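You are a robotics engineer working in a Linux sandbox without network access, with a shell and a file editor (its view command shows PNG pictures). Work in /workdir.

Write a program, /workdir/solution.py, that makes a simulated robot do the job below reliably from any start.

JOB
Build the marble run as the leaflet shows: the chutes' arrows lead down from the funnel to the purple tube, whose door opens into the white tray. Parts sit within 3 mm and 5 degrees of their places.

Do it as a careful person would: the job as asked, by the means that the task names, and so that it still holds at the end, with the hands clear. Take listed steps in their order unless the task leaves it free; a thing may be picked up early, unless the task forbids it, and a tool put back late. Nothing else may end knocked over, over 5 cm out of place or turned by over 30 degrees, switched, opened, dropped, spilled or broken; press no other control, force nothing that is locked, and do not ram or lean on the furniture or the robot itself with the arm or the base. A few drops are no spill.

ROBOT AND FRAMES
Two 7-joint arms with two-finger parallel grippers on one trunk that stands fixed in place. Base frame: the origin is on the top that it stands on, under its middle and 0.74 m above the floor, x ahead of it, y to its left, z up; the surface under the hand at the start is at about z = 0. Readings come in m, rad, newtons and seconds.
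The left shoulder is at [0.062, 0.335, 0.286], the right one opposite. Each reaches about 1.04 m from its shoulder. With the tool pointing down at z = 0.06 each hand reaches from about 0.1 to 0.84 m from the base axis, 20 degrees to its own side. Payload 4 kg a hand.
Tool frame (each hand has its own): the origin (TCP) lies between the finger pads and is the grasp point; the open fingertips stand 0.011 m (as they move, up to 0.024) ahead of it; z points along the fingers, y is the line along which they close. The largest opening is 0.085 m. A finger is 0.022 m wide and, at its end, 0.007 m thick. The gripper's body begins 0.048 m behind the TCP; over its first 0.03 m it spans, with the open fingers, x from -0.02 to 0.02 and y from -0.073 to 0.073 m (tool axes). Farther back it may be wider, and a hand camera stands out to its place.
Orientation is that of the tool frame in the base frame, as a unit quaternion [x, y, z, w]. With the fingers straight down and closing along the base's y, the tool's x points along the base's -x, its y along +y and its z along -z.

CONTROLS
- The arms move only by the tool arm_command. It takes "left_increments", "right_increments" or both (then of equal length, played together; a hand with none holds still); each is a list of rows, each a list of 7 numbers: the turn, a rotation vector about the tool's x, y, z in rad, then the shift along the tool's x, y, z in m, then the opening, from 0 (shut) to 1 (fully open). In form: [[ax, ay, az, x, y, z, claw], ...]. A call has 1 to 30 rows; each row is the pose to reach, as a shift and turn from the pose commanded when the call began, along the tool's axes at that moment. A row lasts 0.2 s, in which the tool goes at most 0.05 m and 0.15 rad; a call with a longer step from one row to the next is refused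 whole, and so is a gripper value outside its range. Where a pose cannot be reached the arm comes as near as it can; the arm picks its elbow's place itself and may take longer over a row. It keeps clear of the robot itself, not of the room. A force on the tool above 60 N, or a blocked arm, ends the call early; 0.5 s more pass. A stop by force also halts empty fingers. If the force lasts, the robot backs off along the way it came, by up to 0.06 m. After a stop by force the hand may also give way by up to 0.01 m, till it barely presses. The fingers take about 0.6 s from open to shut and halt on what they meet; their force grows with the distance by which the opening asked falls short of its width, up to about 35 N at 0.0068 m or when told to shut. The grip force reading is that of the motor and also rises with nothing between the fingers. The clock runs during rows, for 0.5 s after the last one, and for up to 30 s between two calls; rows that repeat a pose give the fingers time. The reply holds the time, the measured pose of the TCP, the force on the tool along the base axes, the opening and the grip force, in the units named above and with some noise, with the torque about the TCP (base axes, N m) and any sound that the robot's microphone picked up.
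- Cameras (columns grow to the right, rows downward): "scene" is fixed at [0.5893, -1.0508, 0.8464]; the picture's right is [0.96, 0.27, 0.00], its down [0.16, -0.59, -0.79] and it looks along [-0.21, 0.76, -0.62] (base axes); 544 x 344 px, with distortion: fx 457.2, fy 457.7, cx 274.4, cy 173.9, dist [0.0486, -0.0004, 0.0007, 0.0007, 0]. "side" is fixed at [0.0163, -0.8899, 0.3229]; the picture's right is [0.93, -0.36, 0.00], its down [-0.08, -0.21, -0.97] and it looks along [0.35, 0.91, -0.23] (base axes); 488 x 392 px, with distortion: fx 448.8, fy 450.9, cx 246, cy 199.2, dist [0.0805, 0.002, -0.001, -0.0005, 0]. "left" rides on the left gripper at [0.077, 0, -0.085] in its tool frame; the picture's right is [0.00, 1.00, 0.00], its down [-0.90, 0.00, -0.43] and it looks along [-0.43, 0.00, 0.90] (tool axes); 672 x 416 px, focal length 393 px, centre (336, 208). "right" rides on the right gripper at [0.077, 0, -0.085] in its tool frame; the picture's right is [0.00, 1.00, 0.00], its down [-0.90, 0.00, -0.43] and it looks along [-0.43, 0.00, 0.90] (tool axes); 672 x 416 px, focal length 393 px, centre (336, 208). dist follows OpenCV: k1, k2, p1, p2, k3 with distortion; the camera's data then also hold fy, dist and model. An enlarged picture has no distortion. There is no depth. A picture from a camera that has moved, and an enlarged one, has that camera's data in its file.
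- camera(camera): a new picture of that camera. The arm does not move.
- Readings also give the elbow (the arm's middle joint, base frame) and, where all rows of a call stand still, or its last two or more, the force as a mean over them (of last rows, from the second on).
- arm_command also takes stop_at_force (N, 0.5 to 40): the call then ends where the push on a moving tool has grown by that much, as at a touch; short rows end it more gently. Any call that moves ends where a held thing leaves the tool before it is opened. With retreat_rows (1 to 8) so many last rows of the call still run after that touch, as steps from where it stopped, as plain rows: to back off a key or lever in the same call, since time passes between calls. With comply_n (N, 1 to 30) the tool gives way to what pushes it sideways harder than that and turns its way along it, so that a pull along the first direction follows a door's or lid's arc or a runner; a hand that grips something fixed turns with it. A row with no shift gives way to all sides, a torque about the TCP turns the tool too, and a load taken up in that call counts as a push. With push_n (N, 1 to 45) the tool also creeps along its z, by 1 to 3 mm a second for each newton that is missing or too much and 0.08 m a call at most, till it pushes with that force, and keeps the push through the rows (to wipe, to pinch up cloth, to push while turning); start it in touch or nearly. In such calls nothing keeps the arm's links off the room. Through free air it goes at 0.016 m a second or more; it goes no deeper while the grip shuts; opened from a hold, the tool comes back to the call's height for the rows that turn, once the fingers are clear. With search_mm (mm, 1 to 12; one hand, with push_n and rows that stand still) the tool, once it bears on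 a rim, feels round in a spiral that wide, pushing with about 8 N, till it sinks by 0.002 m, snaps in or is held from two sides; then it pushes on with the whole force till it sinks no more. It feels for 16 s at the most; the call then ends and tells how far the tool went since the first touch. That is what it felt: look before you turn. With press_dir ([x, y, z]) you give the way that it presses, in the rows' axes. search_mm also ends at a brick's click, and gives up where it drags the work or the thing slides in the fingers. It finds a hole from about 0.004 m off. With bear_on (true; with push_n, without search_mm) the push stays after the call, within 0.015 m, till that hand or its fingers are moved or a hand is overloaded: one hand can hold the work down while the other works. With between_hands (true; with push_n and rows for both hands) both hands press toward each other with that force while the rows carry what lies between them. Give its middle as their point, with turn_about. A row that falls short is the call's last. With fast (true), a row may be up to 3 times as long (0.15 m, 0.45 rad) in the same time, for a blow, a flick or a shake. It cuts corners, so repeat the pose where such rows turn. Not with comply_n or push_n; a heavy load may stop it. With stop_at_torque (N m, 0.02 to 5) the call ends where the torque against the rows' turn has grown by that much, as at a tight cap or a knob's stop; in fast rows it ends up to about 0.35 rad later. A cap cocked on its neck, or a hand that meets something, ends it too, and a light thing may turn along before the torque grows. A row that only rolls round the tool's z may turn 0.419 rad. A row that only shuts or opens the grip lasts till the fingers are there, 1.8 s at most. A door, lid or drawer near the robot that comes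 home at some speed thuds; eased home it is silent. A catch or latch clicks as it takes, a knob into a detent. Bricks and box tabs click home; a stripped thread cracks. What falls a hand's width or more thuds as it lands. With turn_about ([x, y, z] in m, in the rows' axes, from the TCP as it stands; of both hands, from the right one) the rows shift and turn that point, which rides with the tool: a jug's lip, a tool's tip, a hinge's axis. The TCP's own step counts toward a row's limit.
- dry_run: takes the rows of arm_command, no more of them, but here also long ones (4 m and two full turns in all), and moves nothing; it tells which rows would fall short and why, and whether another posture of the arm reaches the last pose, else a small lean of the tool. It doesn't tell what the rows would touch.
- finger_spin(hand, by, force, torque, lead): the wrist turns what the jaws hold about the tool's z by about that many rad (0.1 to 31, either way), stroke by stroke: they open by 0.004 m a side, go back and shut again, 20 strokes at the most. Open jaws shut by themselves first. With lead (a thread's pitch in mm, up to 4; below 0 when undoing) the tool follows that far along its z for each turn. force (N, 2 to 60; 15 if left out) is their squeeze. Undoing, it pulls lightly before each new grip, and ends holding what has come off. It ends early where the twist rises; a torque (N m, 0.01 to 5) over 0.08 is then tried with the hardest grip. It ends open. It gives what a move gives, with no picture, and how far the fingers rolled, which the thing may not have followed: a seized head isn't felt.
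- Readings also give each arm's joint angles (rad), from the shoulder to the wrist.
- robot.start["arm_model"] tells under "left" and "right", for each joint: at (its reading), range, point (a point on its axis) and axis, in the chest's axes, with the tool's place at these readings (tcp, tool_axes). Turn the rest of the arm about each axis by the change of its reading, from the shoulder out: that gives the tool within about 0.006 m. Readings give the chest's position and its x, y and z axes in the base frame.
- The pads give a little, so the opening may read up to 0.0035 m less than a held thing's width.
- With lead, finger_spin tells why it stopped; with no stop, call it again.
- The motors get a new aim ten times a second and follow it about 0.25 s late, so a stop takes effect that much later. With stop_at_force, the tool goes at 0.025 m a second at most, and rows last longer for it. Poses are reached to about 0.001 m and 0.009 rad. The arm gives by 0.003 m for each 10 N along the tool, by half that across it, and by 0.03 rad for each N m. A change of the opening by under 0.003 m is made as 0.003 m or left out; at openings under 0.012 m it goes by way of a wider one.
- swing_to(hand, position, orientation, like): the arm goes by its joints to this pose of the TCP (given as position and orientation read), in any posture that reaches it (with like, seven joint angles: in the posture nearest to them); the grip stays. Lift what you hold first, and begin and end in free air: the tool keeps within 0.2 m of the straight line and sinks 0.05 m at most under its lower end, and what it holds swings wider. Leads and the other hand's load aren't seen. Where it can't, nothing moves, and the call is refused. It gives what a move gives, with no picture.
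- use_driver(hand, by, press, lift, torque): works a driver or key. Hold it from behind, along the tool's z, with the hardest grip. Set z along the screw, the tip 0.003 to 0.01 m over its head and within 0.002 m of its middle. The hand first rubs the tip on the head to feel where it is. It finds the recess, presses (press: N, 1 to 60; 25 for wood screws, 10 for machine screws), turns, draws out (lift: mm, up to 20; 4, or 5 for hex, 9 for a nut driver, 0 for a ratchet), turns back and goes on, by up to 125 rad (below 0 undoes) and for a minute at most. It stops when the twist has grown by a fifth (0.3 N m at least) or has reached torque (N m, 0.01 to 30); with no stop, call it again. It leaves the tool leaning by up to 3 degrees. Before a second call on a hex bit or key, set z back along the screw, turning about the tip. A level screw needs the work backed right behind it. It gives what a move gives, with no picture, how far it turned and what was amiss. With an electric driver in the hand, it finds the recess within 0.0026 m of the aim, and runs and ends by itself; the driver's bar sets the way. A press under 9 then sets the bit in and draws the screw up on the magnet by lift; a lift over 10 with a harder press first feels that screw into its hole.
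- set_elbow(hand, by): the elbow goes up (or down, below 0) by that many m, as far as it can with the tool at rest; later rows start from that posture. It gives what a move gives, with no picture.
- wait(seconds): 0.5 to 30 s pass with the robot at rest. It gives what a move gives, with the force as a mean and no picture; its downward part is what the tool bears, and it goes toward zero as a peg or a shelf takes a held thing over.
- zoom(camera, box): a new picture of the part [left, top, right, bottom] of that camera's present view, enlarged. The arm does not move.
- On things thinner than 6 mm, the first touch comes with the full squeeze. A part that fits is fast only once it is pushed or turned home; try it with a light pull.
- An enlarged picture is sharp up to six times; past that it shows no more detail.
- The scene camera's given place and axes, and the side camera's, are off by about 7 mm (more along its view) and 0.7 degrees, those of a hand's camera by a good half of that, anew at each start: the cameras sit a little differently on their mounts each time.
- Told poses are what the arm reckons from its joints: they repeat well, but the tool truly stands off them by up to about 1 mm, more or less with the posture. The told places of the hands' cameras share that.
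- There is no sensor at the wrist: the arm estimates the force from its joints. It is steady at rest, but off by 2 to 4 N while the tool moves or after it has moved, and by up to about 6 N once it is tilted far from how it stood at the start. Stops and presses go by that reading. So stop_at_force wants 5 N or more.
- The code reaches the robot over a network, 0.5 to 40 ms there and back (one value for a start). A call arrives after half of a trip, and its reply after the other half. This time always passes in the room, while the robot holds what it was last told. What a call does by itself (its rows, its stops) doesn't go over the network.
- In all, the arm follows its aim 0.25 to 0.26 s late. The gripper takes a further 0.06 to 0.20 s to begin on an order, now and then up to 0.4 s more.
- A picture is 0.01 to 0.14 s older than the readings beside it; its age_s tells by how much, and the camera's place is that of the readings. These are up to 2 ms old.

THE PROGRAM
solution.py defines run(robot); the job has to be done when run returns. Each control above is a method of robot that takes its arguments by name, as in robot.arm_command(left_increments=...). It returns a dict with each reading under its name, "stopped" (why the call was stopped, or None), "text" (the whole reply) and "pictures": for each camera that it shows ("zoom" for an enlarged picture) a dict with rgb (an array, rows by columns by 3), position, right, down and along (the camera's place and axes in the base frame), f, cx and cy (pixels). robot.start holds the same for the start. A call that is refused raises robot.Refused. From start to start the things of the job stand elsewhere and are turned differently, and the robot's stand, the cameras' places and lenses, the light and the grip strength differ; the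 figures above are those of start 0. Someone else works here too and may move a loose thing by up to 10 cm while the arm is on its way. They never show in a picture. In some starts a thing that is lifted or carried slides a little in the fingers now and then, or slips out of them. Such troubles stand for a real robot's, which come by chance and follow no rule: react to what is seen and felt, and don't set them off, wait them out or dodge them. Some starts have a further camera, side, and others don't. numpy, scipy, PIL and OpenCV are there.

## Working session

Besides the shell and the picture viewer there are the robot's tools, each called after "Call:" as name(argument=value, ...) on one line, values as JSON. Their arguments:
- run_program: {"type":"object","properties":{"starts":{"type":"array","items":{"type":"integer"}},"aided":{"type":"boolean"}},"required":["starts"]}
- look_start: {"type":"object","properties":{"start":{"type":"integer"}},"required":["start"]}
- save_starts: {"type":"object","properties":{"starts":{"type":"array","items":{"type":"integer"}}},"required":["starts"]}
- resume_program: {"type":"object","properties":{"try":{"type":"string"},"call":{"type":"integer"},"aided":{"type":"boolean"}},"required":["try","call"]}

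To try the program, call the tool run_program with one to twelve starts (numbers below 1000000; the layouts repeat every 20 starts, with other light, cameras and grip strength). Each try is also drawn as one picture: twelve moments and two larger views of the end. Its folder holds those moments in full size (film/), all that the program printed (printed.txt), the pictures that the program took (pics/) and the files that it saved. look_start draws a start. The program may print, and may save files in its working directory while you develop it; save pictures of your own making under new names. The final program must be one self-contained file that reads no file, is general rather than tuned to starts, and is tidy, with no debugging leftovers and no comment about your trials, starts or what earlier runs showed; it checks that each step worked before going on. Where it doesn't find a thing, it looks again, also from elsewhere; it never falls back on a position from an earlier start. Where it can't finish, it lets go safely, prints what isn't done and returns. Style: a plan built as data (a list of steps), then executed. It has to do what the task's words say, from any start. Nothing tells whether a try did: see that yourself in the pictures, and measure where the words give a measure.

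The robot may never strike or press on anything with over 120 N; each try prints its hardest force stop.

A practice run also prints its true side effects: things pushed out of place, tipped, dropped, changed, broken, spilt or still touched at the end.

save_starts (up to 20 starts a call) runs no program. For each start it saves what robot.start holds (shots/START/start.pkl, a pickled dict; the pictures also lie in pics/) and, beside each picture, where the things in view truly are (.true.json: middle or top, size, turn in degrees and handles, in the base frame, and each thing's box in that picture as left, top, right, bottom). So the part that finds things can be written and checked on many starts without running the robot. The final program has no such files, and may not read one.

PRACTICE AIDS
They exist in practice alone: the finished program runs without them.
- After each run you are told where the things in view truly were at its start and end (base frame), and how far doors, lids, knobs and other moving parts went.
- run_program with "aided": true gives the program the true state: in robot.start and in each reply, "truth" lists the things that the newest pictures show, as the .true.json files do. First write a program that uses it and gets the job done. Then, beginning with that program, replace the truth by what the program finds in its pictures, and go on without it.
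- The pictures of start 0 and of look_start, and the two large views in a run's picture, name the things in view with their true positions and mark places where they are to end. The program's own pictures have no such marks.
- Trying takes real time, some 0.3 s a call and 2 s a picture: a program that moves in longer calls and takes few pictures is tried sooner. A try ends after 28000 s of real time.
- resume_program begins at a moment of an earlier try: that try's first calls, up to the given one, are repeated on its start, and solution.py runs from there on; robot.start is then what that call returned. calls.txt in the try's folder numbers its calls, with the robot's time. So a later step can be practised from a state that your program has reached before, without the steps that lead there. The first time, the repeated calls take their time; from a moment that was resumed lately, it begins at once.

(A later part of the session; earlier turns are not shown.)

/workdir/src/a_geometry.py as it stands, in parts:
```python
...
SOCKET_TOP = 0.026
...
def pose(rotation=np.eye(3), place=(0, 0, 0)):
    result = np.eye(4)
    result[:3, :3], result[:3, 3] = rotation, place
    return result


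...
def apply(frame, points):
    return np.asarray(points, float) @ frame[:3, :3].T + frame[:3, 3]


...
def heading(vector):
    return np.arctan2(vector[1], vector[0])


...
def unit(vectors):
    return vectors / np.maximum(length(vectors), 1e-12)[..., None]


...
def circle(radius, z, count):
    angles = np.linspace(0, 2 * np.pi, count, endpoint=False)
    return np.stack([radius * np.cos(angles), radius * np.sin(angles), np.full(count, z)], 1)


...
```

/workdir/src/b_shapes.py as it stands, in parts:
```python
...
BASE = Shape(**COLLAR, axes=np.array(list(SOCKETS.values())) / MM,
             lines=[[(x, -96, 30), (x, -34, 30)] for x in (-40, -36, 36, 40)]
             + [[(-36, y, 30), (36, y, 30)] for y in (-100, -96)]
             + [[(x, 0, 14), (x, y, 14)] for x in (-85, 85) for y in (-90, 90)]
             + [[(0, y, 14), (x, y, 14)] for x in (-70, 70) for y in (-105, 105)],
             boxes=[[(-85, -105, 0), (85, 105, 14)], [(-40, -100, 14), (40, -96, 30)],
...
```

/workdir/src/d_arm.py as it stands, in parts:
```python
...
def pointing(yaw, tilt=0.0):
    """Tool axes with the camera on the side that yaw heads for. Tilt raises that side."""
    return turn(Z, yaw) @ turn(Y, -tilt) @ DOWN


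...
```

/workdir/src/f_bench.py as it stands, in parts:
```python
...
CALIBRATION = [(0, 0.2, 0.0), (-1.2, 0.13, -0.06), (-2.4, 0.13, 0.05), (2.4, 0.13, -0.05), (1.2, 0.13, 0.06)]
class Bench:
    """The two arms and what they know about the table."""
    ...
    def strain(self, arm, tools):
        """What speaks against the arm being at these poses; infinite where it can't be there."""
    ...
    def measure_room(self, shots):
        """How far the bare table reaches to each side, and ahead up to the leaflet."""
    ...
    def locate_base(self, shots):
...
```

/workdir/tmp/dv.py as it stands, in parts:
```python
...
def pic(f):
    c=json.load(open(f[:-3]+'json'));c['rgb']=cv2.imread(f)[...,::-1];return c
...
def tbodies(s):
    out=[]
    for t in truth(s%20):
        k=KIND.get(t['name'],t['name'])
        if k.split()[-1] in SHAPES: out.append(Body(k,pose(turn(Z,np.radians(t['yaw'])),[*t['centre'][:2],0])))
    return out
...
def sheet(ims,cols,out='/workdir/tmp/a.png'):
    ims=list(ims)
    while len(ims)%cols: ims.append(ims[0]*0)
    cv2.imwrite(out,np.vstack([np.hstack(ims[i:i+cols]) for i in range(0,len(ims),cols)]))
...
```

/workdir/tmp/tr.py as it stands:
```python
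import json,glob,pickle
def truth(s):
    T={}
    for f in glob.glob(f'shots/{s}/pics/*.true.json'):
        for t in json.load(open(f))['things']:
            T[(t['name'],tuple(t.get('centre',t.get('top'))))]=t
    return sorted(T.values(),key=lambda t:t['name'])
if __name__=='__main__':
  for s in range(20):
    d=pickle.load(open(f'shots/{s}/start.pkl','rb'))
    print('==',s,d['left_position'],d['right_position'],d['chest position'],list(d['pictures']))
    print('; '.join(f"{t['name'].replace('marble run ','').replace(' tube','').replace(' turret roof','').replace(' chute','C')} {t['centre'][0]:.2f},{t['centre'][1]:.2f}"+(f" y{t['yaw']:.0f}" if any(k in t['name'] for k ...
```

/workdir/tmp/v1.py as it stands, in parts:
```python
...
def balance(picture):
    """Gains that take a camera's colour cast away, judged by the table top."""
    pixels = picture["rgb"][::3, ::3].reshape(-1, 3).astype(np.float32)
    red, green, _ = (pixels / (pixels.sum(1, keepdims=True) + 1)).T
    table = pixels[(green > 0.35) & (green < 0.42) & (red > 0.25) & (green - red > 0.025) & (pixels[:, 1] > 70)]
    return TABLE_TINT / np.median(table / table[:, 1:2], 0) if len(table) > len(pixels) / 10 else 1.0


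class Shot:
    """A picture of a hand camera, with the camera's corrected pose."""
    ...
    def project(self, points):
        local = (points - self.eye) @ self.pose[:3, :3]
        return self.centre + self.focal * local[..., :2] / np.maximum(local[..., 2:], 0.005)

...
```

Call:
run_program(starts=[15,17])

```text
start 15: the program ran to its end; ended at 689 s after 440 calls; force stops 0; side effects: none; picture: runs/013_start15/film.png
truly, at the start (base frame, m): marble run base middle [0.325, 0.148, 0.015], turned -87.0 degrees; purple exit tube middle [0.12, 0.174, 0.022], turned 51.0 degrees; yellow tube middle [0.222, -0.065, 0.022], turned -104.0 degrees; yellow tube middle [0.365, 0.016, 0.022], turned 35.0 degrees; yellow tube middle [0.334, -0.062, 0.022], turned -161.0 degrees; yellow tube middle [0.158, 0.099, 0.022], turned -115.0 degrees; yellow tube middle [0.133, -0.227, 0.022], turned -76.0 degrees; green chute middle [0.353, 0.358, 0.022], turned -90.0 degrees; blue chute middle [0.135, 0.426, 0.022], turned -8.0 degrees; orange chute middle [0.467, 0.441, 0.022], turned -94.0 degrees; red chute middle [0.277, 0.356, 0.022], turned 103.0 degrees; teal funnel middle [0.43, -0.242, 0.019], turned 81.0 degrees; pink turret roof middle [0.375, -0.142, 0.019], turned 157.0 degrees; pink turret roof middle [0.152, -0.095, 0.019], turned 76.0 degrees; marble run leaflet middle [0.582, 0.131, 0.133], turned -91.0 degrees; jupiter ball middle [0.371, -0.325, 0.052], turned -170.0 degrees
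truly, at the end (base frame, m): marble run base middle [0.325, 0.146, 0.015], turned -87.0 degrees; purple exit tube middle [0.3, 0.145, 0.04], turned -177.0 degrees; yellow tube middle [0.3, 0.145, 0.112], turned -72.0 degrees; yellow tube middle [0.398, 0.095, 0.04], turned 39.0 degrees; yellow tube middle [0.398, 0.095, 0.076], turned -141.0 degrees; yellow tube middle [0.392, 0.205, 0.148], turned -12.0 degrees; green chute middle [0.346, 0.175, 0.076], turned -147.0 degrees; blue chute middle [0.395, 0.15, 0.112], turned 93.0 degrees; orange chute middle [0.349, 0.12, 0.148], turned -27.0 degrees; red chute middle [0.346, 0.175, 0.184], turned -147.0 degrees; teal funnel middle [0.392, 0.204, 0.217], turned 110.0 degrees; pink turret roof middle [0.398, 0.095, 0.181], turned 175.0 degrees; pink turret roof middle [0.3, 0.145, 0.217], turned 109.0 degrees; solar system leaflet middle [0.607, -0.58, 0.133], turned -90.0 degrees; venus ball middle [0.373, -0.387, 0.038], turned 110.0 degrees; jupiter ball middle [0.371, -0.325, 0.052], turned -170.0 degrees
Trying again, as the purple tube is no longer where it was.
Trying again, as the blue chute did not sit as it should.
The marble run is built.

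start 17: the program ran to its end; ended at 161 s after 102 calls; force stops 0; side effects: none; picture: runs/013_start17/film.png
truly, at the start (base frame, m): marble run base middle [0.358, 0.13, 0.015], turned -90.0 degrees; purple exit tube middle [0.447, -0.003, 0.022], turned -134.0 degrees; yellow tube middle [0.236, -0.02, 0.022], turned 42.0 degrees; yellow tube middle [0.116, -0.036, 0.022], turned 110.0 degrees; yellow tube middle [0.359, -0.137, 0.022], turned 3.0 degrees; yellow tube middle [0.131, 0.115, 0.022], turned 16.0 degrees; yellow tube middle [0.36, -0.019, 0.022], turned 116.0 degrees; green chute middle [0.393, 0.307, 0.022], turned -96.0 degrees; blue chute middle [0.192, 0.301, 0.022], turned -89.0 degrees; orange chute middle [0.496, 0.342, 0.022], turned 96.0 degrees; red chute middle [0.285, 0.348, 0.022], turned 76.0 degrees; teal funnel middle [0.278, -0.178, 0.019], turned 70.0 degrees; pink turret roof middle [0.384, -0.081, 0.019], turned 75.0 degrees; pink turret roof middle [0.509, -0.011, 0.019], turned -12.0 degrees; blue marble middle [0.608, -0.13, 0.017], turned 90.0 degrees; green marble middle [0.608, -0.16, 0.017], turned 90.0 degrees
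truly, at the end (base frame, m): marble run base middle [0.358, 0.13, 0.015], turned -90.0 degrees; purple exit tube middle [0.447, -0.003, 0.022], turned -134.0 degrees; yellow tube middle [0.236, -0.02, 0.022], turned 42.0 degrees; yellow tube middle [0.116, -0.036, 0.022], turned 110.0 degrees; yellow tube middle [0.359, -0.137, 0.022], turned 3.0 degrees; yellow tube middle [0.131, 0.115, 0.022], turned 16.0 degrees; yellow tube middle [0.36, -0.019, 0.022], turned 116.0 degrees; green chute middle [0.393, 0.307, 0.022], turned -96.0 degrees; blue chute middle [0.192, 0.301, 0.022], turned -89.0 degrees; orange chute middle [0.496, 0.342, 0.022], turned 96.0 degrees; red chute middle [0.285, 0.348, 0.022], turned 76.0 degrees; teal funnel middle [0.278, -0.178, 0.019], turned 70.0 degrees; pink turret roof middle [0.384, -0.081, 0.019], turned 75.0 degrees; pink turret roof middle [0.509, -0.011, 0.019], turned -12.0 degrees; venus ball middle [0.423, -0.387, 0.038], turned 110.0 degrees; jupiter ball middle [0.421, -0.325, 0.052], turned -170.0 degrees
Looking again, as the views of the sockets from the right hand do not agree.
Looking again, as the views of the sockets from the right hand do not agree.
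Giving up, as the views of the sockets from the right hand do not agree.
Not done: the purple tube on level 1, over the tray socket.
Not done: the yellow tube on level 1, over the left socket.
Not done: the yellow tube on level 1, over the right socket.
Not done: the green chute on level 2, over the left and tray socket.
Not done: the yellow tube on level 2, over the right socket.
Not done: the blue chute on level 3, over the right and left socket.
Not done: the yellow tube on level 3, over the tray socket.
Not done: the orange chute on level 4, over the tray and right socket.
Not done: the yellow tube on level 4, over the left socket.
Not done: the pink roof on level 5, over the right socket.
Not done: the red chute on level 5, over the left and tray socket.
Not done: the pink roof on level 6, over the tray socket.
Not done: the teal funnel on level 6, over the left socket.
```

```bash
cd /workdir && cat runs/013_start17/log.txt | cut -c1-150 | head -4; grep -E "CHECK|PUT|pick |END|TROUBLE" runs/013_start15/log.txt | cut -c1-120; grep -B22 "SITS blue chute False" runs/013_start15/log.txt | cut -c1-130; python3 - <<'E'
import cv2,glob,numpy as np
fs=sorted(glob.glob('/workdir/runs/013_start17/pics/*zoom.png'))[:5]+sorted(glob.glob('/workdir/runs/013_start17/pics/*right.png'))[2:3]
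ims=[cv2.resize(cv2.imread(f),(448,277),interpolation=cv2.INTER_AREA) for f in fs]
cv2.imwrite('/workdir/tmp/a.png',np.vstack([np.hstack(ims[:3]),np.hstack(ims[3:])]))
E
```

```text
[17 31]     fit wooden base d(tool) [ 3.95 11.92 -2.97] r [ 0.29  0.   -0.91] sup 0.42
[17 31]     fit wooden base d(tool) [11.56 12.17 -2.39] r [ 0.27 -0.   -1.37] sup 0.42
[17 31]     fit wooden base d(tool) [ 0.84  8.91 -3.44] r [-0.15  0.   -1.45] sup 0.37
[17 31]     fit wooden base d(tool) [-2.07 11.5  -1.51] r [ 0.39  0.01 -1.25] sup 0.97
[68 142] TROUBLE fetch the purple tube is no longer where it was
[91 184] pick right cost 2.41 yaw -103 tilt -12
[114 220]   CHECK [ 0.69 -1.43  0.22]
[118 223] pick right cost 0.38 yaw 45 tilt 0
[137 250]   CHECK [ 0.07 -0.26  0.79]
[141 254] pick right cost 0.13 yaw 45 tilt 0
[159 276]   CHECK [-0.47 -0.47  0.21]
[164 288] pick left cost 2.16 yaw -90 tilt 24
[182 314]   CHECK [-0.56 -0.52  0.   -1.34  0.25  0.59]
[187 319] pick left cost 0.13 yaw -150 tilt 0
[204 340]   CHECK [-0.04  0.47  0.58]
[209 354] pick left cost 2.87 yaw 82 tilt -24
[219 374] PUT blue chute [339.3   6.7  22. ] yaw -159.6 lean 0.0 tilt -24
[223 379] pick left cost 0.31 yaw 20 tilt 0
[241 403]   CHECK None
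[244 411]   CHECK None
[248 420] pick right cost 0.34 yaw -87 tilt 0
[251 425] TROUBLE do the blue chute did not sit as it should
[266 441]   CHECK None
[272 453]   CHECK [ 0.96 -0.73 -0.31  1.51 -0.22 -0.48]
[277 460] pick left cost 0.13 yaw -120 tilt 0
[294 482]   CHECK [-0.48 -0.   -0.1 ]
[300 488] pick left cost 1.66 yaw -94 tilt 0
[318 512]   CHECK [-0.33 -0.24 -0.29 -0.05 -0.63  0.04]
[324 521] pick left cost 0.92 yaw 30 tilt -12
[341 544]   CHECK [ 0.15 -0.23  0.01]
[345 549] pick left cost 0.14 yaw 15 tilt 0
[362 571]   CHECK [ 0.13 -0.32 -0.22]
[368 580] pick left cost 2.85 yaw -77 tilt -24
[385 605]   CHECK [-0.    0.15 -0.09 -0.25 -0.39 -0.34]
[389 610] pick left cost 0.15 yaw -60 tilt 0
[406 632]   CHECK [-0.07  0.46  0.27]
[410 637] pick left cost 0.45 yaw -60 tilt 0
[428 677]   CHECK [ 1.36  0.83 -0.07]
[432 681]   CHECK [ 0.42 -0.96 -0.57]
[436 684]   CHECK [-0.18 -0.48  0.64]
[440 689] END real 1225 cpu 53 pics 130
[229 389]     fit yellow rim d(tool) [-0.5  -0.54  0.  ] r [-0.  0. -0.] sup 0.83
[229 389]     fit green rim d(tool) [ 0.19 -0.79 -0.  ] r [-0.  0. -0.] sup 0.81
[231 391]     fit blue chute d(tool) [ 0.08  0.13 -0.28] r [-0.    0.05 -0.12] sup 0.81
[231 391]     fit blue chute d(tool) [ 0.   -0.02 -0.09] r [ 0.   -0.03  0.04] sup 0.76
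[231 391]   load [ 0.95 -0.16 34.52] [0.05 0.07] 
[231 391]     fit yellow rim d(tool) [-0.68 -0.06  0.  ] r [-0.  0. -0.] sup 0.90
[231 391]     fit green rim d(tool) [ 0.24 -1.11 -0.  ] r [-0.  0. -0.] sup 0.78
[231 391]   seat [ 0.28  0.48  0.8   0.94  0.23 -0.54]
[233 393]     fit blue chute d(tool) [ 0.05  0.01 -0.1 ] r [-0.    0.08 -0.04] sup 0.81
[233 393]     fit blue chute d(tool) [-0.07 -0.01  0.1 ] r [-0.   -0.06 -0.03] sup 0.75
[233 393]   load [ 0.87 -0.17 34.62] [0.12 0.07] 
[234 395]     cmd [  0.09   0.39 -10.94] f [-1.7  2.   1.8]  
[235 397]     cmd [-0.1  -0.33  0.05] f [-2.   1.2  4.1]  
[235 397]   INSERT True [-0.1  -0.33  0.05]
[239 401]     fit blue rim d(tool) [-0.55 -0.12 -0.  ] r [ 0.  0. -0.] sup 0.83
[239 401]     fit blue rim d(tool) [-0.71 -0.07 -0.  ] r [ 0.  0. -0.] sup 0.96
[241 403]     fit blue rim d(tool) [-0.46 -0.27  0.  ] r [-0.  0. -0.] sup 0.85
[241 403]     fit blue rim d(tool) [-0.92 -0.05  0.01] r [-0.  0. -0.] sup 0.00
[241 403]   CHECK None
[244 411]     fit blue rim d(tool) [0. 0. 0.] r [-0.  0. -0.] sup 0.00
[244 411]     fit blue rim d(tool) [ 0.7   0.19 -0.  ] r [-0.  0. -0.] sup 0.75
[244 411]   CHECK None
[244 411]   SITS blue chute False
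```

View /workdir/tmp/a.png

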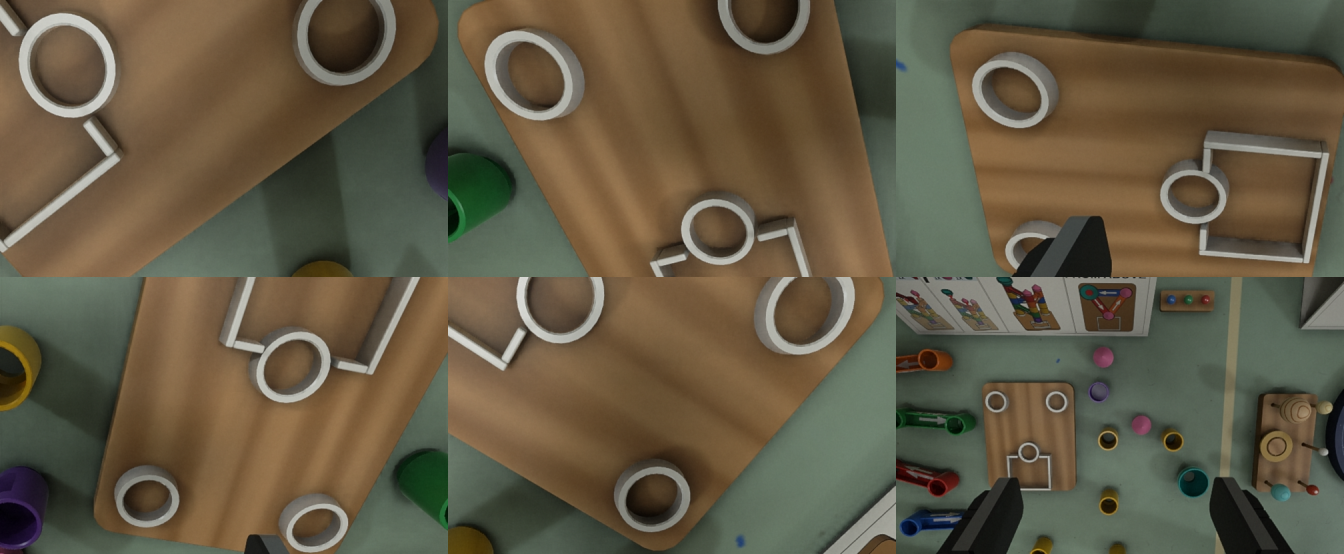

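```bash
cd /workdir && head -8 runs/013_start17/log.txt | cut -c1-150; grep -i zoom runs/013_start17/calls.txt | head -5 | cut -c1-200; cat > tmp/d3.py <<'E'
from dv import *
base=[b for b in tbodies(17) if b.form=='base'][0]
area = apply(base.pose, np.vstack([circle(0.035, SOCKET_TOP, 12) + axis for axis in BASE.axes]))
for f in sorted(glob.glob('runs/013_start17/pics/*zoom.png'))[:5]:
    p=pic(f);sh=Shot(p);print(p['rgb'].shape,p['f'],p['cx'],p['cy'],sh.eye,sh.project(apply(base.pose,BASE.axes+Z*.026)).ravel())
print({k:v for k,v in pic('runs/013_start17/pics/000_right.png').items() if k!='rgb'},pic('runs/013_start17/pics/000_right.png')['rgb'].shape)
E
python3 tmp/d3.py
```

```text
[17 31]     fit wooden base d(tool) [ 3.95 11.92 -2.97] r [ 0.29  0.   -0.91] sup 0.42
[17 31]     fit wooden base d(tool) [11.56 12.17 -2.39] r [ 0.27 -0.   -1.37] sup 0.42
[17 31]     fit wooden base d(tool) [ 0.84  8.91 -3.44] r [-0.15  0.   -1.45] sup 0.37
[17 31]     fit wooden base d(tool) [-2.07 11.5  -1.51] r [ 0.39  0.01 -1.25] sup 0.97
[17 31]     fit wooden base d(tool) [ 1.75 11.71 -3.34] r [ 0.27 -0.   -1.42] sup 0.99
[17 31]     fit wooden base d(tool) [-1.92 -1.13 -3.6 ] r [ 0.18 -0.   -0.6 ] sup 0.96
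[17 31] BASE True wooden base [355.1 120.3  13. ] yaw -89.2 lean 0.0
[31 56] TROUBLE calibrate the views of the sockets from the right hand do not agree
19 34.5 s zoom
21 37.4 s zoom
23 40.4 s zoom
29 52.8 s zoom
31 55.8 s zoom
(416, 672, 3) 979.1 311.1 517.7 [0.38 0.1  0.31] [ 110.41   78.09  267.8  -422.21  526.66   24.79]
(416, 672, 3) 665.2 537.2 351.7 [0.41 0.06 0.24] [410.41 331.54 131.59  97.67 478.15 -11.02]
(416, 672, 3) 665.2 568.2 167.4 [ 0.3  -0.03  0.24] [452.17 280.63 219.92 369.1  182.05 126.66]
(416, 672, 3) 619.9 148.5 241.1 [0.3  0.02 0.24] [444.85 121.97 479.93 363.82 227.5  322.74]
(416, 672, 3) 652.0 154.5 344.7 [0.33 0.12 0.24] [177.    10.77 548.53  28.71 315.43 317.49]
{'position': [0.3786, -0.0608, 0.3286], 'right': [-0.0002, 1.0, -0.0011], 'down': [0.9033, 0.0007, 0.4292], 'along': [0.4292, -0.0009, -0.9033], 'f': 393.4, 'cx': 336.0, 'cy': 208.0, 'age_s': 0.028} (416, 672, 3)
```

```bash
cd /workdir && cat > tmp/d3.py <<'E'
from dv import *
class R: start=pickle.load(open('shots/17/start.pkl','rb'))
shots=[];ims=[]
for n in('left','right'):
    fs=sorted(glob.glob(f'runs/013_start17/pics/*{n}.png'))[1:4];g=balance(pic(fs[0]));shots+=[Shot(pic(f),np.eye(4),g) for f in fs];print(g)
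b=Bench(R);b.measure_room(shots);print(list(b.room.values()),b.depths[::8],R.start['chest position'])
b.locate_base(shots);arm=b.arms[1]
middle = apply(b.base.pose, BASE.axes.mean(0) + Z * SOCKET_TOP);outward = unit((middle - arm.shoulder) * (1, 1, 0))
for roll, height, aside in CALIBRATION:
    axes = pointing(heading(outward) + roll);pushes = np.linspace(-0.12, 0.12, 25)[::2]
    tools = np.array([pose(axes, middle + axes @ (0, aside, -height) + outward * push) for push in pushes]);print(b.strain(arm,tools))
E
python3 tmp/d3.py
```

```text
1.0
[0.96 1.   0.99]
[np.float64(0.43), np.float64(0.73)] [0.54 0.54 0.55 0.55 0.55 0.55 0.64 0.54 0.64 0.54 0.54 0.54 0.54 0.54 0.54 0.54 0.54 0.54 0.54 0.54] [0.0001, 0.0001, 0.2857]
[0.   0.07 0.44 0.8   inf  inf  inf  inf  inf  inf  inf  inf  inf]
[0.9 inf inf inf inf inf inf inf inf inf inf inf inf]
[0.   0.   0.02 0.41 0.8   inf  inf  inf  inf  inf  inf  inf  inf]
[0.   0.   0.   0.   0.19 0.51 0.83  inf  inf  inf  inf  inf  inf]
[0.51 0.85  inf  inf  inf  inf  inf  inf  inf  inf  inf  inf  inf]
```

Call:
save_starts(starts=[20,21,22,23,24,25,26,27,28,29,30,31,32,33,34,35,36,37,38,39])

```text
shots/20: start.pkl, pics/000_scene.true.json, pics/000_right.true.json, pics/000_left.true.json, pics/000_side.true.json
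shots/21: start.pkl, pics/000_scene.true.json, pics/000_right.true.json, pics/000_left.true.json, pics/000_side.true.json
shots/22: start.pkl, pics/000_scene.true.json, pics/000_right.true.json, pics/000_left.true.json, pics/000_side.true.json
shots/23: start.pkl, pics/000_scene.true.json, pics/000_right.true.json, pics/000_left.true.json, pics/000_side.true.json
shots/24: start.pkl, pics/000_scene.true.json, pics/000_right.true.json, pics/000_left.true.json, pics/000_side.true.json
shots/25: start.pkl, pics/000_scene.true.json, pics/000_right.true.json, pics/000_left.true.json, pics/000_side.true.json
shots/26: start.pkl, pics/000_scene.true.json, pics/000_right.true.json, pics/000_left.true.json, pics/000_side.true.json
shots/27: start.pkl, pics/000_scene.true.json, pics/000_right.true.json, pics/000_left.true.json, pics/000_side.true.json
shots/28: start.pkl, pics/000_scene.true.json, pics/000_right.true.json, pics/000_left.true.json, pics/000_side.true.json
shots/29: start.pkl, pics/000_scene.true.json, pics/000_right.true.json, pics/000_left.true.json, pics/000_side.true.json
shots/30: start.pkl, pics/000_scene.true.json, pics/000_right.true.json, pics/000_left.true.json, pics/000_side.true.json
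shots/31: start.pkl, pics/000_scene.true.json, pics/000_right.true.json, pics/000_left.true.json, pics/000_side.true.json
shots/32: start.pkl, pics/000_scene.true.json, pics/000_right.true.json, pics/000_left.true.json, pics/000_side.true.json
shots/33: start.pkl, pics/000_scene.true.json, pics/000_right.true.json, pics/000_left.true.json, pics/000_side.true.json
shots/34: start.pkl, pics/000_scene.true.json, pics/000_right.true.json, pics/000_left.true.json, pics/000_side.true.json
shots/35: start.pkl, pics/000_scene.true.json, pics/000_right.true.json, pics/000_left.true.json, pics/000_side.true.json
shots/36: start.pkl, pics/000_scene.true.json, pics/000_right.true.json, pics/000_left.true.json, pics/000_side.true.json
shots/37: start.pkl, pics/000_scene.true.json, pics/000_right.true.json, pics/000_left.true.json, pics/000_side.true.json
shots/38: start.pkl, pics/000_scene.true.json, pics/000_right.true.json, pics/000_left.true.json, pics/000_side.true.json
shots/39: start.pkl, pics/000_scene.true.json, pics/000_right.true.json, pics/000_left.true.json, pics/000_side.true.json
```

```bash
cd /workdir && cat > tmp/d4.py <<'E'
from dv import *
ims=[]
for f in sorted(glob.glob('runs/013_start17/pics/*left.png'))[:4]:
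    p=pic(f);ims.append(cv2.resize(p['rgb'][...,::-1],(448,277)));px=p['rgb'][::3,::3].reshape(-1,3).astype(float);c=px/(px.sum(1,keepdims=True)+1)
    H,a,b=np.histogram2d(c[:,0],c[:,1],[np.arange(.15,.5,.005)]*2);i,j=np.unravel_index(ndimage.gaussian_filter(H,1).argmax(),H.shape);print(a[i],b[j],np.median(px[:,1]),balance(p))
sheet(ims,2)
E
python3 tmp/d4.py
```

```text
0.3700000000000002 0.3550000000000002 87.0 1.0
0.3650000000000002 0.3500000000000002 95.0 1.0
0.3650000000000002 0.3500000000000002 110.0 1.0
0.3650000000000002 0.3500000000000002 101.0 1.0
```

View /workdir/tmp/a.png

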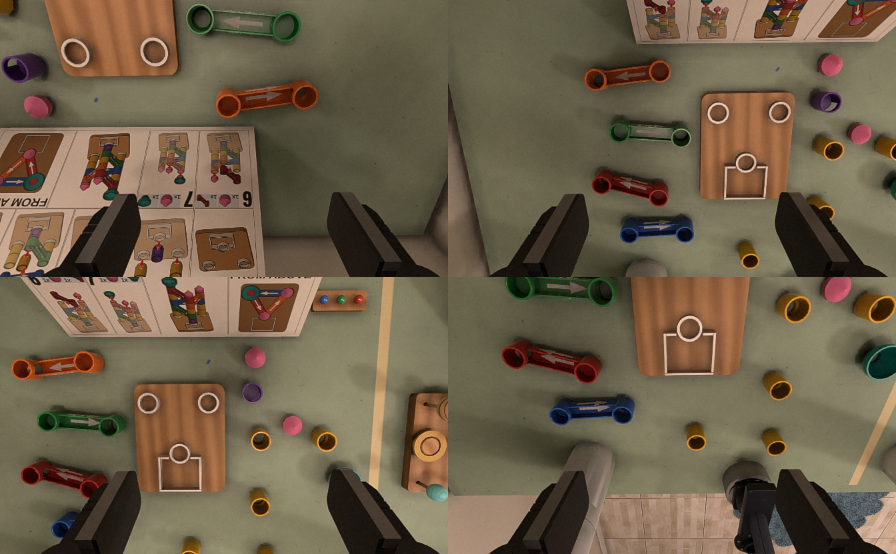

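```bash
cd /workdir && ls && wc -l src/*.py && cat mk.sh && cat src/a_geometry.py src/b_shapes.py
```

```text
__pycache__
dev
mk.sh
pics
runs
shots
solution.py
src
start0
tmp
  131 src/a_geometry.py
  149 src/b_shapes.py
  252 src/c_vision.py
  158 src/d_arm.py
  186 src/e_find.py
  278 src/f_bench.py
  159 src/g_plan.py
  315 src/h_build.py
   58 src/z_dev.py
 1686 total
#!/bin/sh
cd /workdir; if [ "$1" = final ]; then cat src/[a-y]_*.py > solution.py; else cat src/[a-z]_*.py > solution.py; fi; python3 -m py_compile solution.py; wc -l solution.py
"""Builds the marble run of the leaflet with two arms and their hand cameras.

The leaflet's steps are the list PLAN. The program surveys the table, calibrates the hand
cameras on the base's sockets, and then does each step in a loop of look, act and check.
Poses are 4 x 4 matrices in the base frame. A part's origin is the middle of its spigot's foot,
its z points up and its x along its arrow or out of its door.
"""
import contextlib
import copy
import functools
import itertools
from collections import Counter, namedtuple

import cv2
import numpy as np
from scipy import ndimage
from scipy.optimize import least_squares
from scipy.spatial.transform import Rotation, Slerp

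# ---------------------------------------------------------------------------- the plan

# A chute spans two columns and its arrow runs from the first to the second. Left and right
# are as in the leaflet, where the tray is in front.
Step = namedtuple("Step", "kind level columns")
PLAN = [
    Step("purple tube", 0, ("tray",)),
    Step("yellow tube", 0, ("left",)),
    Step("yellow tube", 0, ("right",)),
    Step("green chute", 1, ("left", "tray")),
    Step("yellow tube", 1, ("right",)),
    Step("blue chute", 2, ("right", "left")),
    Step("yellow tube", 2, ("tray",)),
    Step("orange chute", 3, ("tray", "right")),
    Step("yellow tube", 3, ("left",)),
    Step("pink roof", 4, ("right",)),
    Step("red chute", 4, ("left", "tray")),
    Step("pink roof", 5, ("tray",)),
    Step("teal funnel", 5, ("left",)),
]

MM = 0.001
SOCKETS = {"tray": (0.0, -0.025), "left": (-0.055, 0.0703), "right": (0.055, 0.0703)}
PLATE_HALF = (0.085, 0.105)
PLATE_TOP = 0.014
SOCKET_TOP = 0.026
SPIGOT = 0.008
LEVEL = 0.036
SPAN = 0.11

# ---------------------------------------------------------------------------- geometry

X, Y, Z = np.eye(3)


def turn(axis, angle):
    return Rotation.from_rotvec(np.asarray(axis, float) * angle).as_matrix()


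def pose(rotation=np.eye(3), place=(0, 0, 0)):
    result = np.eye(4)
    result[:3, :3], result[:3, 3] = rotation, place
    return result


def inverse(frame):
    return np.linalg.inv(frame)


def apply(frame, points):
    return np.asarray(points, float) @ frame[:3, :3].T + frame[:3, 3]


def shifted(frame, by):
    return pose(place=by) @ frame


def about(point, rotation):
    return pose(rotation, point - rotation @ point)


def rotation_vector(frame):
    return Rotation.from_matrix(frame[:3, :3]).as_rotvec()


def heading(vector):
    return np.arctan2(vector[1], vector[0])


def wrap(angle):
    return (angle + np.pi) % (2 * np.pi) - np.pi


def length(vectors):
    return np.linalg.norm(vectors, axis=-1)


def unit(vectors):
    return vectors / np.maximum(length(vectors), 1e-12)[..., None]


def angle_between(a, b):
    return float(np.arccos(np.clip(unit(a) @ unit(b), -1, 1)))


def circle(radius, z, count):
    angles = np.linspace(0, 2 * np.pi, count, endpoint=False)
    return np.stack([radius * np.cos(angles), radius * np.sin(angles), np.full(count, z)], 1)


def grid(*axes):
    return np.stack(np.meshgrid(*axes, indexing="ij"), -1)


def box_distance(points, low, high):
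    beyond = np.maximum(np.asarray(low) - points, points - np.asarray(high))
    return length(np.maximum(beyond, 0)) + np.minimum(beyond.max(-1), 0)


def box_crossing(points, eye, low, high):
    """At which shares of the way from each point to the eye the box begins and ends."""
    rays = eye - points
    ends = np.stack([low - points, high - points]) / np.where(np.abs(rays) < 1e-9, 1e-9, rays)
    return np.maximum(ends.min(0).max(-1), MM / length(rays)), np.minimum(ends.max(0).min(-1), 1)


def segment_distance(points, start, end):
    along = np.subtract(end, start)
    share = np.clip((points - start) @ along / (along @ along), 0, 1)
    return length(points - start - share[..., None] * along)


# ---------------------------------------------------------------------------- the parts' shapes

class Shape:
    """Turned bodies on upright axes, and boxes. Profiles are (z, radius); all is given in mm."""

    def __init__(self, outer, inner, rims, axes=((0, 0),), lines=(), boxes=()):
        self.outer, self.inner, self.rims = (np.array(v, float) * MM for v in (outer, inner, rims))
        self.axes = np.array([(x, y, 0) for x, y in axes], float) * MM
        self.lines = np.array(lines, float).reshape(-1, 2, 3) * MM
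        self.boxes = np.array(boxes, float).reshape(-1, 2, 3) * MM
        self.height, self.radius = self.outer.max(0)
        self.middle = Z * self.height / 2
        hull = np.vstack([circle(r, z, 24) for z, r in self.outer])
        pieces = [hull[hull[:, 2] < SPIGOT], hull[hull[:, 2] >= SPIGOT]]
        self.pieces = [piece + axis for piece in pieces if len(piece) for axis in self.axes]
        self.pieces += [grid(*box.T).reshape(-1, 3) for box in self.boxes]
        self.corners = np.vstack(self.pieces)
        self.reach = length(self.corners - self.middle).max()

    def solid(self, points, grow=-0.3 * MM):
        z = points[..., 2]
        level = (z > self.outer[0, 0] - grow) & (z < self.height + grow)
        outer = np.interp(z, *self.outer.T) + grow
        inner = np.interp(z, *self.inner.T) - grow
        result = np.zeros(z.shape, bool)
        for axis in self.axes:
            radius = np.hypot(points[..., 0] - axis[0], points[..., 1] - axis[1])
            result |= level & (radius < outer) & (radius > inner)
        for low, high in self.boxes:
            result |= ((points > low - grow) & (points < high + grow)).all(-1)
        return result

    def distance(self, points):
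        """Distance from the shape with its turned bodies taken as full cylinders."""
        result = [box_distance(points, *box) for box in self.boxes]
        for axis in self.axes:
            flat = np.stack([length((points - axis)[..., :2]), points[..., 2]], -1)
            result.append(box_distance(flat, (-1, 0), (self.radius, self.height)))
        return np.min(result, 0)

    def edges(self, eye):
        """Points and tangents of the creases and of the outline as seen from the eye."""
        points, tangents, lines = [], [], list(self.lines)
        for axis in self.axes:
            for z, radius in self.rims:
                ring = circle(radius, z, max(8, int(radius / 0.25 / MM)))
                points.append(ring + axis)
                tangents.append(unit(np.cross(Z, ring)))
            away = eye - axis
            for (z0, r0), (z1, r1) in zip(self.outer, self.outer[1:]):
                if z1 - z0 < 6 * MM:
                    continue
                cosine = (r0 + (r1 - r0) / (z1 - z0) * (away[2] - z0)) / (length(away[:2]) + 1e-9)
                for side in (-1, 1) if abs(cosine) < 1 else ():
                    out = turn(Z, heading(away) + side * np.arccos(cosine)) @ X
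                    lines.append((axis + out * r0 + Z * z0, axis + out * r1 + Z * z1))
        for start, end in lines:
            count = int(np.clip(length(end - start) / 1.5 / MM, 4, 30))
            points.append(np.linspace(start, end, count + 2)[1:-1])
            tangents.append(np.tile(unit(end - start), (count, 1)))
        return np.vstack(points), np.vstack(tangents)


class DoorShape(Shape):
    """A tube with a floor and, above it, a door on its x side."""
    DOOR = np.array([(0, -10.5, 15), (19, 10.5, 36)]) * MM

    def solid(self, points, grow=-0.3 * MM):
        door = ((points > self.DOOR[0] + grow) & (points < self.DOOR[1] - grow)).all(-1)
        return super().solid(points, grow) & ~door


FOOT = [(0, 13.7), (1, 14.7), (7.99, 14.7), (8, 18)]
BARREL = dict(outer=FOOT + [(43.5, 18), (44, 17.5)],
              inner=[(0, 11), (8, 11), (12, 15.1), (43.2, 15.1), (44, 15.9)],
              rims=[(43.6, 17.9), (43.8, 15.6), (8, 18), (0.8, 14.6), (0, 11)])
TUBE = Shape(**BARREL)
EXIT = DoorShape(outer=BARREL["outer"], inner=[(14.9, -1), (15, 15.1)] + BARREL["inner"][-2:], rims=BARREL["rims"][:-1],
                 lines=[[(x, y, 15), (x, y, 36)] for x in (10.9, 14.6) for y in (-10.5, 10.5)])
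SLOPE = -0.055
CHUTE = Shape(**BARREL, axes=[(-55, 0), (55, 0)],
              lines=[[(x, y, z + SLOPE * x) for x in (-40, 40)] for y in (-13, 13) for z in (12.5, 29.5)],
              boxes=[[(-40, -13, 10.5), (40, 13, 12)], [(-42, -13, 14), (42, -10, 28.5)],
                     [(-42, 10, 14), (42, 13, 28.5)]])
RIM = Shape(outer=[(35, 18)] + BARREL["outer"][-2:], inner=BARREL["inner"], rims=BARREL["rims"][:2])
ROOF = Shape(outer=FOOT + [(19, 18), (37.3, 1.5), (38, 0.2)], inner=[(0, -1), (38, -1)],
             rims=[(19, 18), (8, 18), (0.8, 14.6)])
FUNNEL = Shape(outer=FOOT + [(12, 18), (26, 28.5), (38, 28.5)],
               inner=[(0, 11), (10, 11), (28, 26), (38, 26)],
               rims=[(38, 28.5), (38, 26), (26, 28.5), (8, 18), (0.8, 14.6), (0, 11)])
COLLAR = dict(outer=[(14, 19), (26, 19)], inner=[(14, 15), (25.2, 15), (26, 15.6)], rims=[(26, 19), (25.8, 15.2)])
SOCKET = Shape(**COLLAR)
BASE = Shape(**COLLAR, axes=np.array(list(SOCKETS.values())) / MM,
             lines=[[(x, -96, 30), (x, -34, 30)] for x in (-40, -36, 36, 40)]
             + [[(-36, y, 30), (36, y, 30)] for y in (-100, -96)]
             + [[(x, 0, 14), (x, y, 14)] for x in (-85, 85) for y in (-90, 90)]
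             + [[(0, y, 14), (x, y, 14)] for x in (-70, 70) for y in (-105, 105)],
             boxes=[[(-85, -105, 0), (85, 105, 14)], [(-40, -100, 14), (40, -96, 30)],
                    [(-40, -100, 14), (-36, -30, 30)], [(36, -100, 14), (40, -30, 30)],
                    [(-40, -34, 14), (-20, -30, 30)], [(20, -34, 14), (40, -30, 30)]])
SHAPES = {"tube": TUBE, "chute": CHUTE, "roof": ROOF, "funnel": FUNNEL,
          "rim": RIM, "socket": SOCKET, "base": BASE}


class Body:
    """A thing of the kit, where it is believed to be."""

    def __init__(self, kind, frame):
        self.kind, self.pose = kind, frame
        self.colour, self.form = kind.split()
        self.shape = EXIT if kind == "purple tube" else SHAPES[self.form]

    @property
    def middle(self):
        return apply(self.pose, self.shape.middle)

    @property
    def lean(self):
        return angle_between(self.pose[:3, 2], Z)

    @property
    def fallen(self):
        return self.lean > 0.5

    @property
    def round(self):
        return self.shape not in (CHUTE, EXIT)

    def spun(self, angle):
        return Body(self.kind, self.pose @ pose(turn(Z, angle)))

    def moved(self, change):
        return Body(self.kind, change @ self.pose)

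    def distance(self, points):
        return self.shape.distance(apply(inverse(self.pose), points))

    def hides(self, points, eye, grow=-0.3 * MM):
        back = inverse(self.pose)
        points, eye = apply(back, points), apply(back, eye)
        corners = self.shape.corners
        enter, leave = box_crossing(points, eye, corners.min(0) - grow, corners.max(0) + grow)
        crossing = np.flatnonzero(enter < leave)
        shares = np.linspace(enter[crossing], leave[crossing], 70)[..., None]
        result = np.zeros(len(points), bool)
        result[crossing] = self.shape.solid(points[crossing] + shares * (eye - points[crossing]), grow).any(0)
        return result
```

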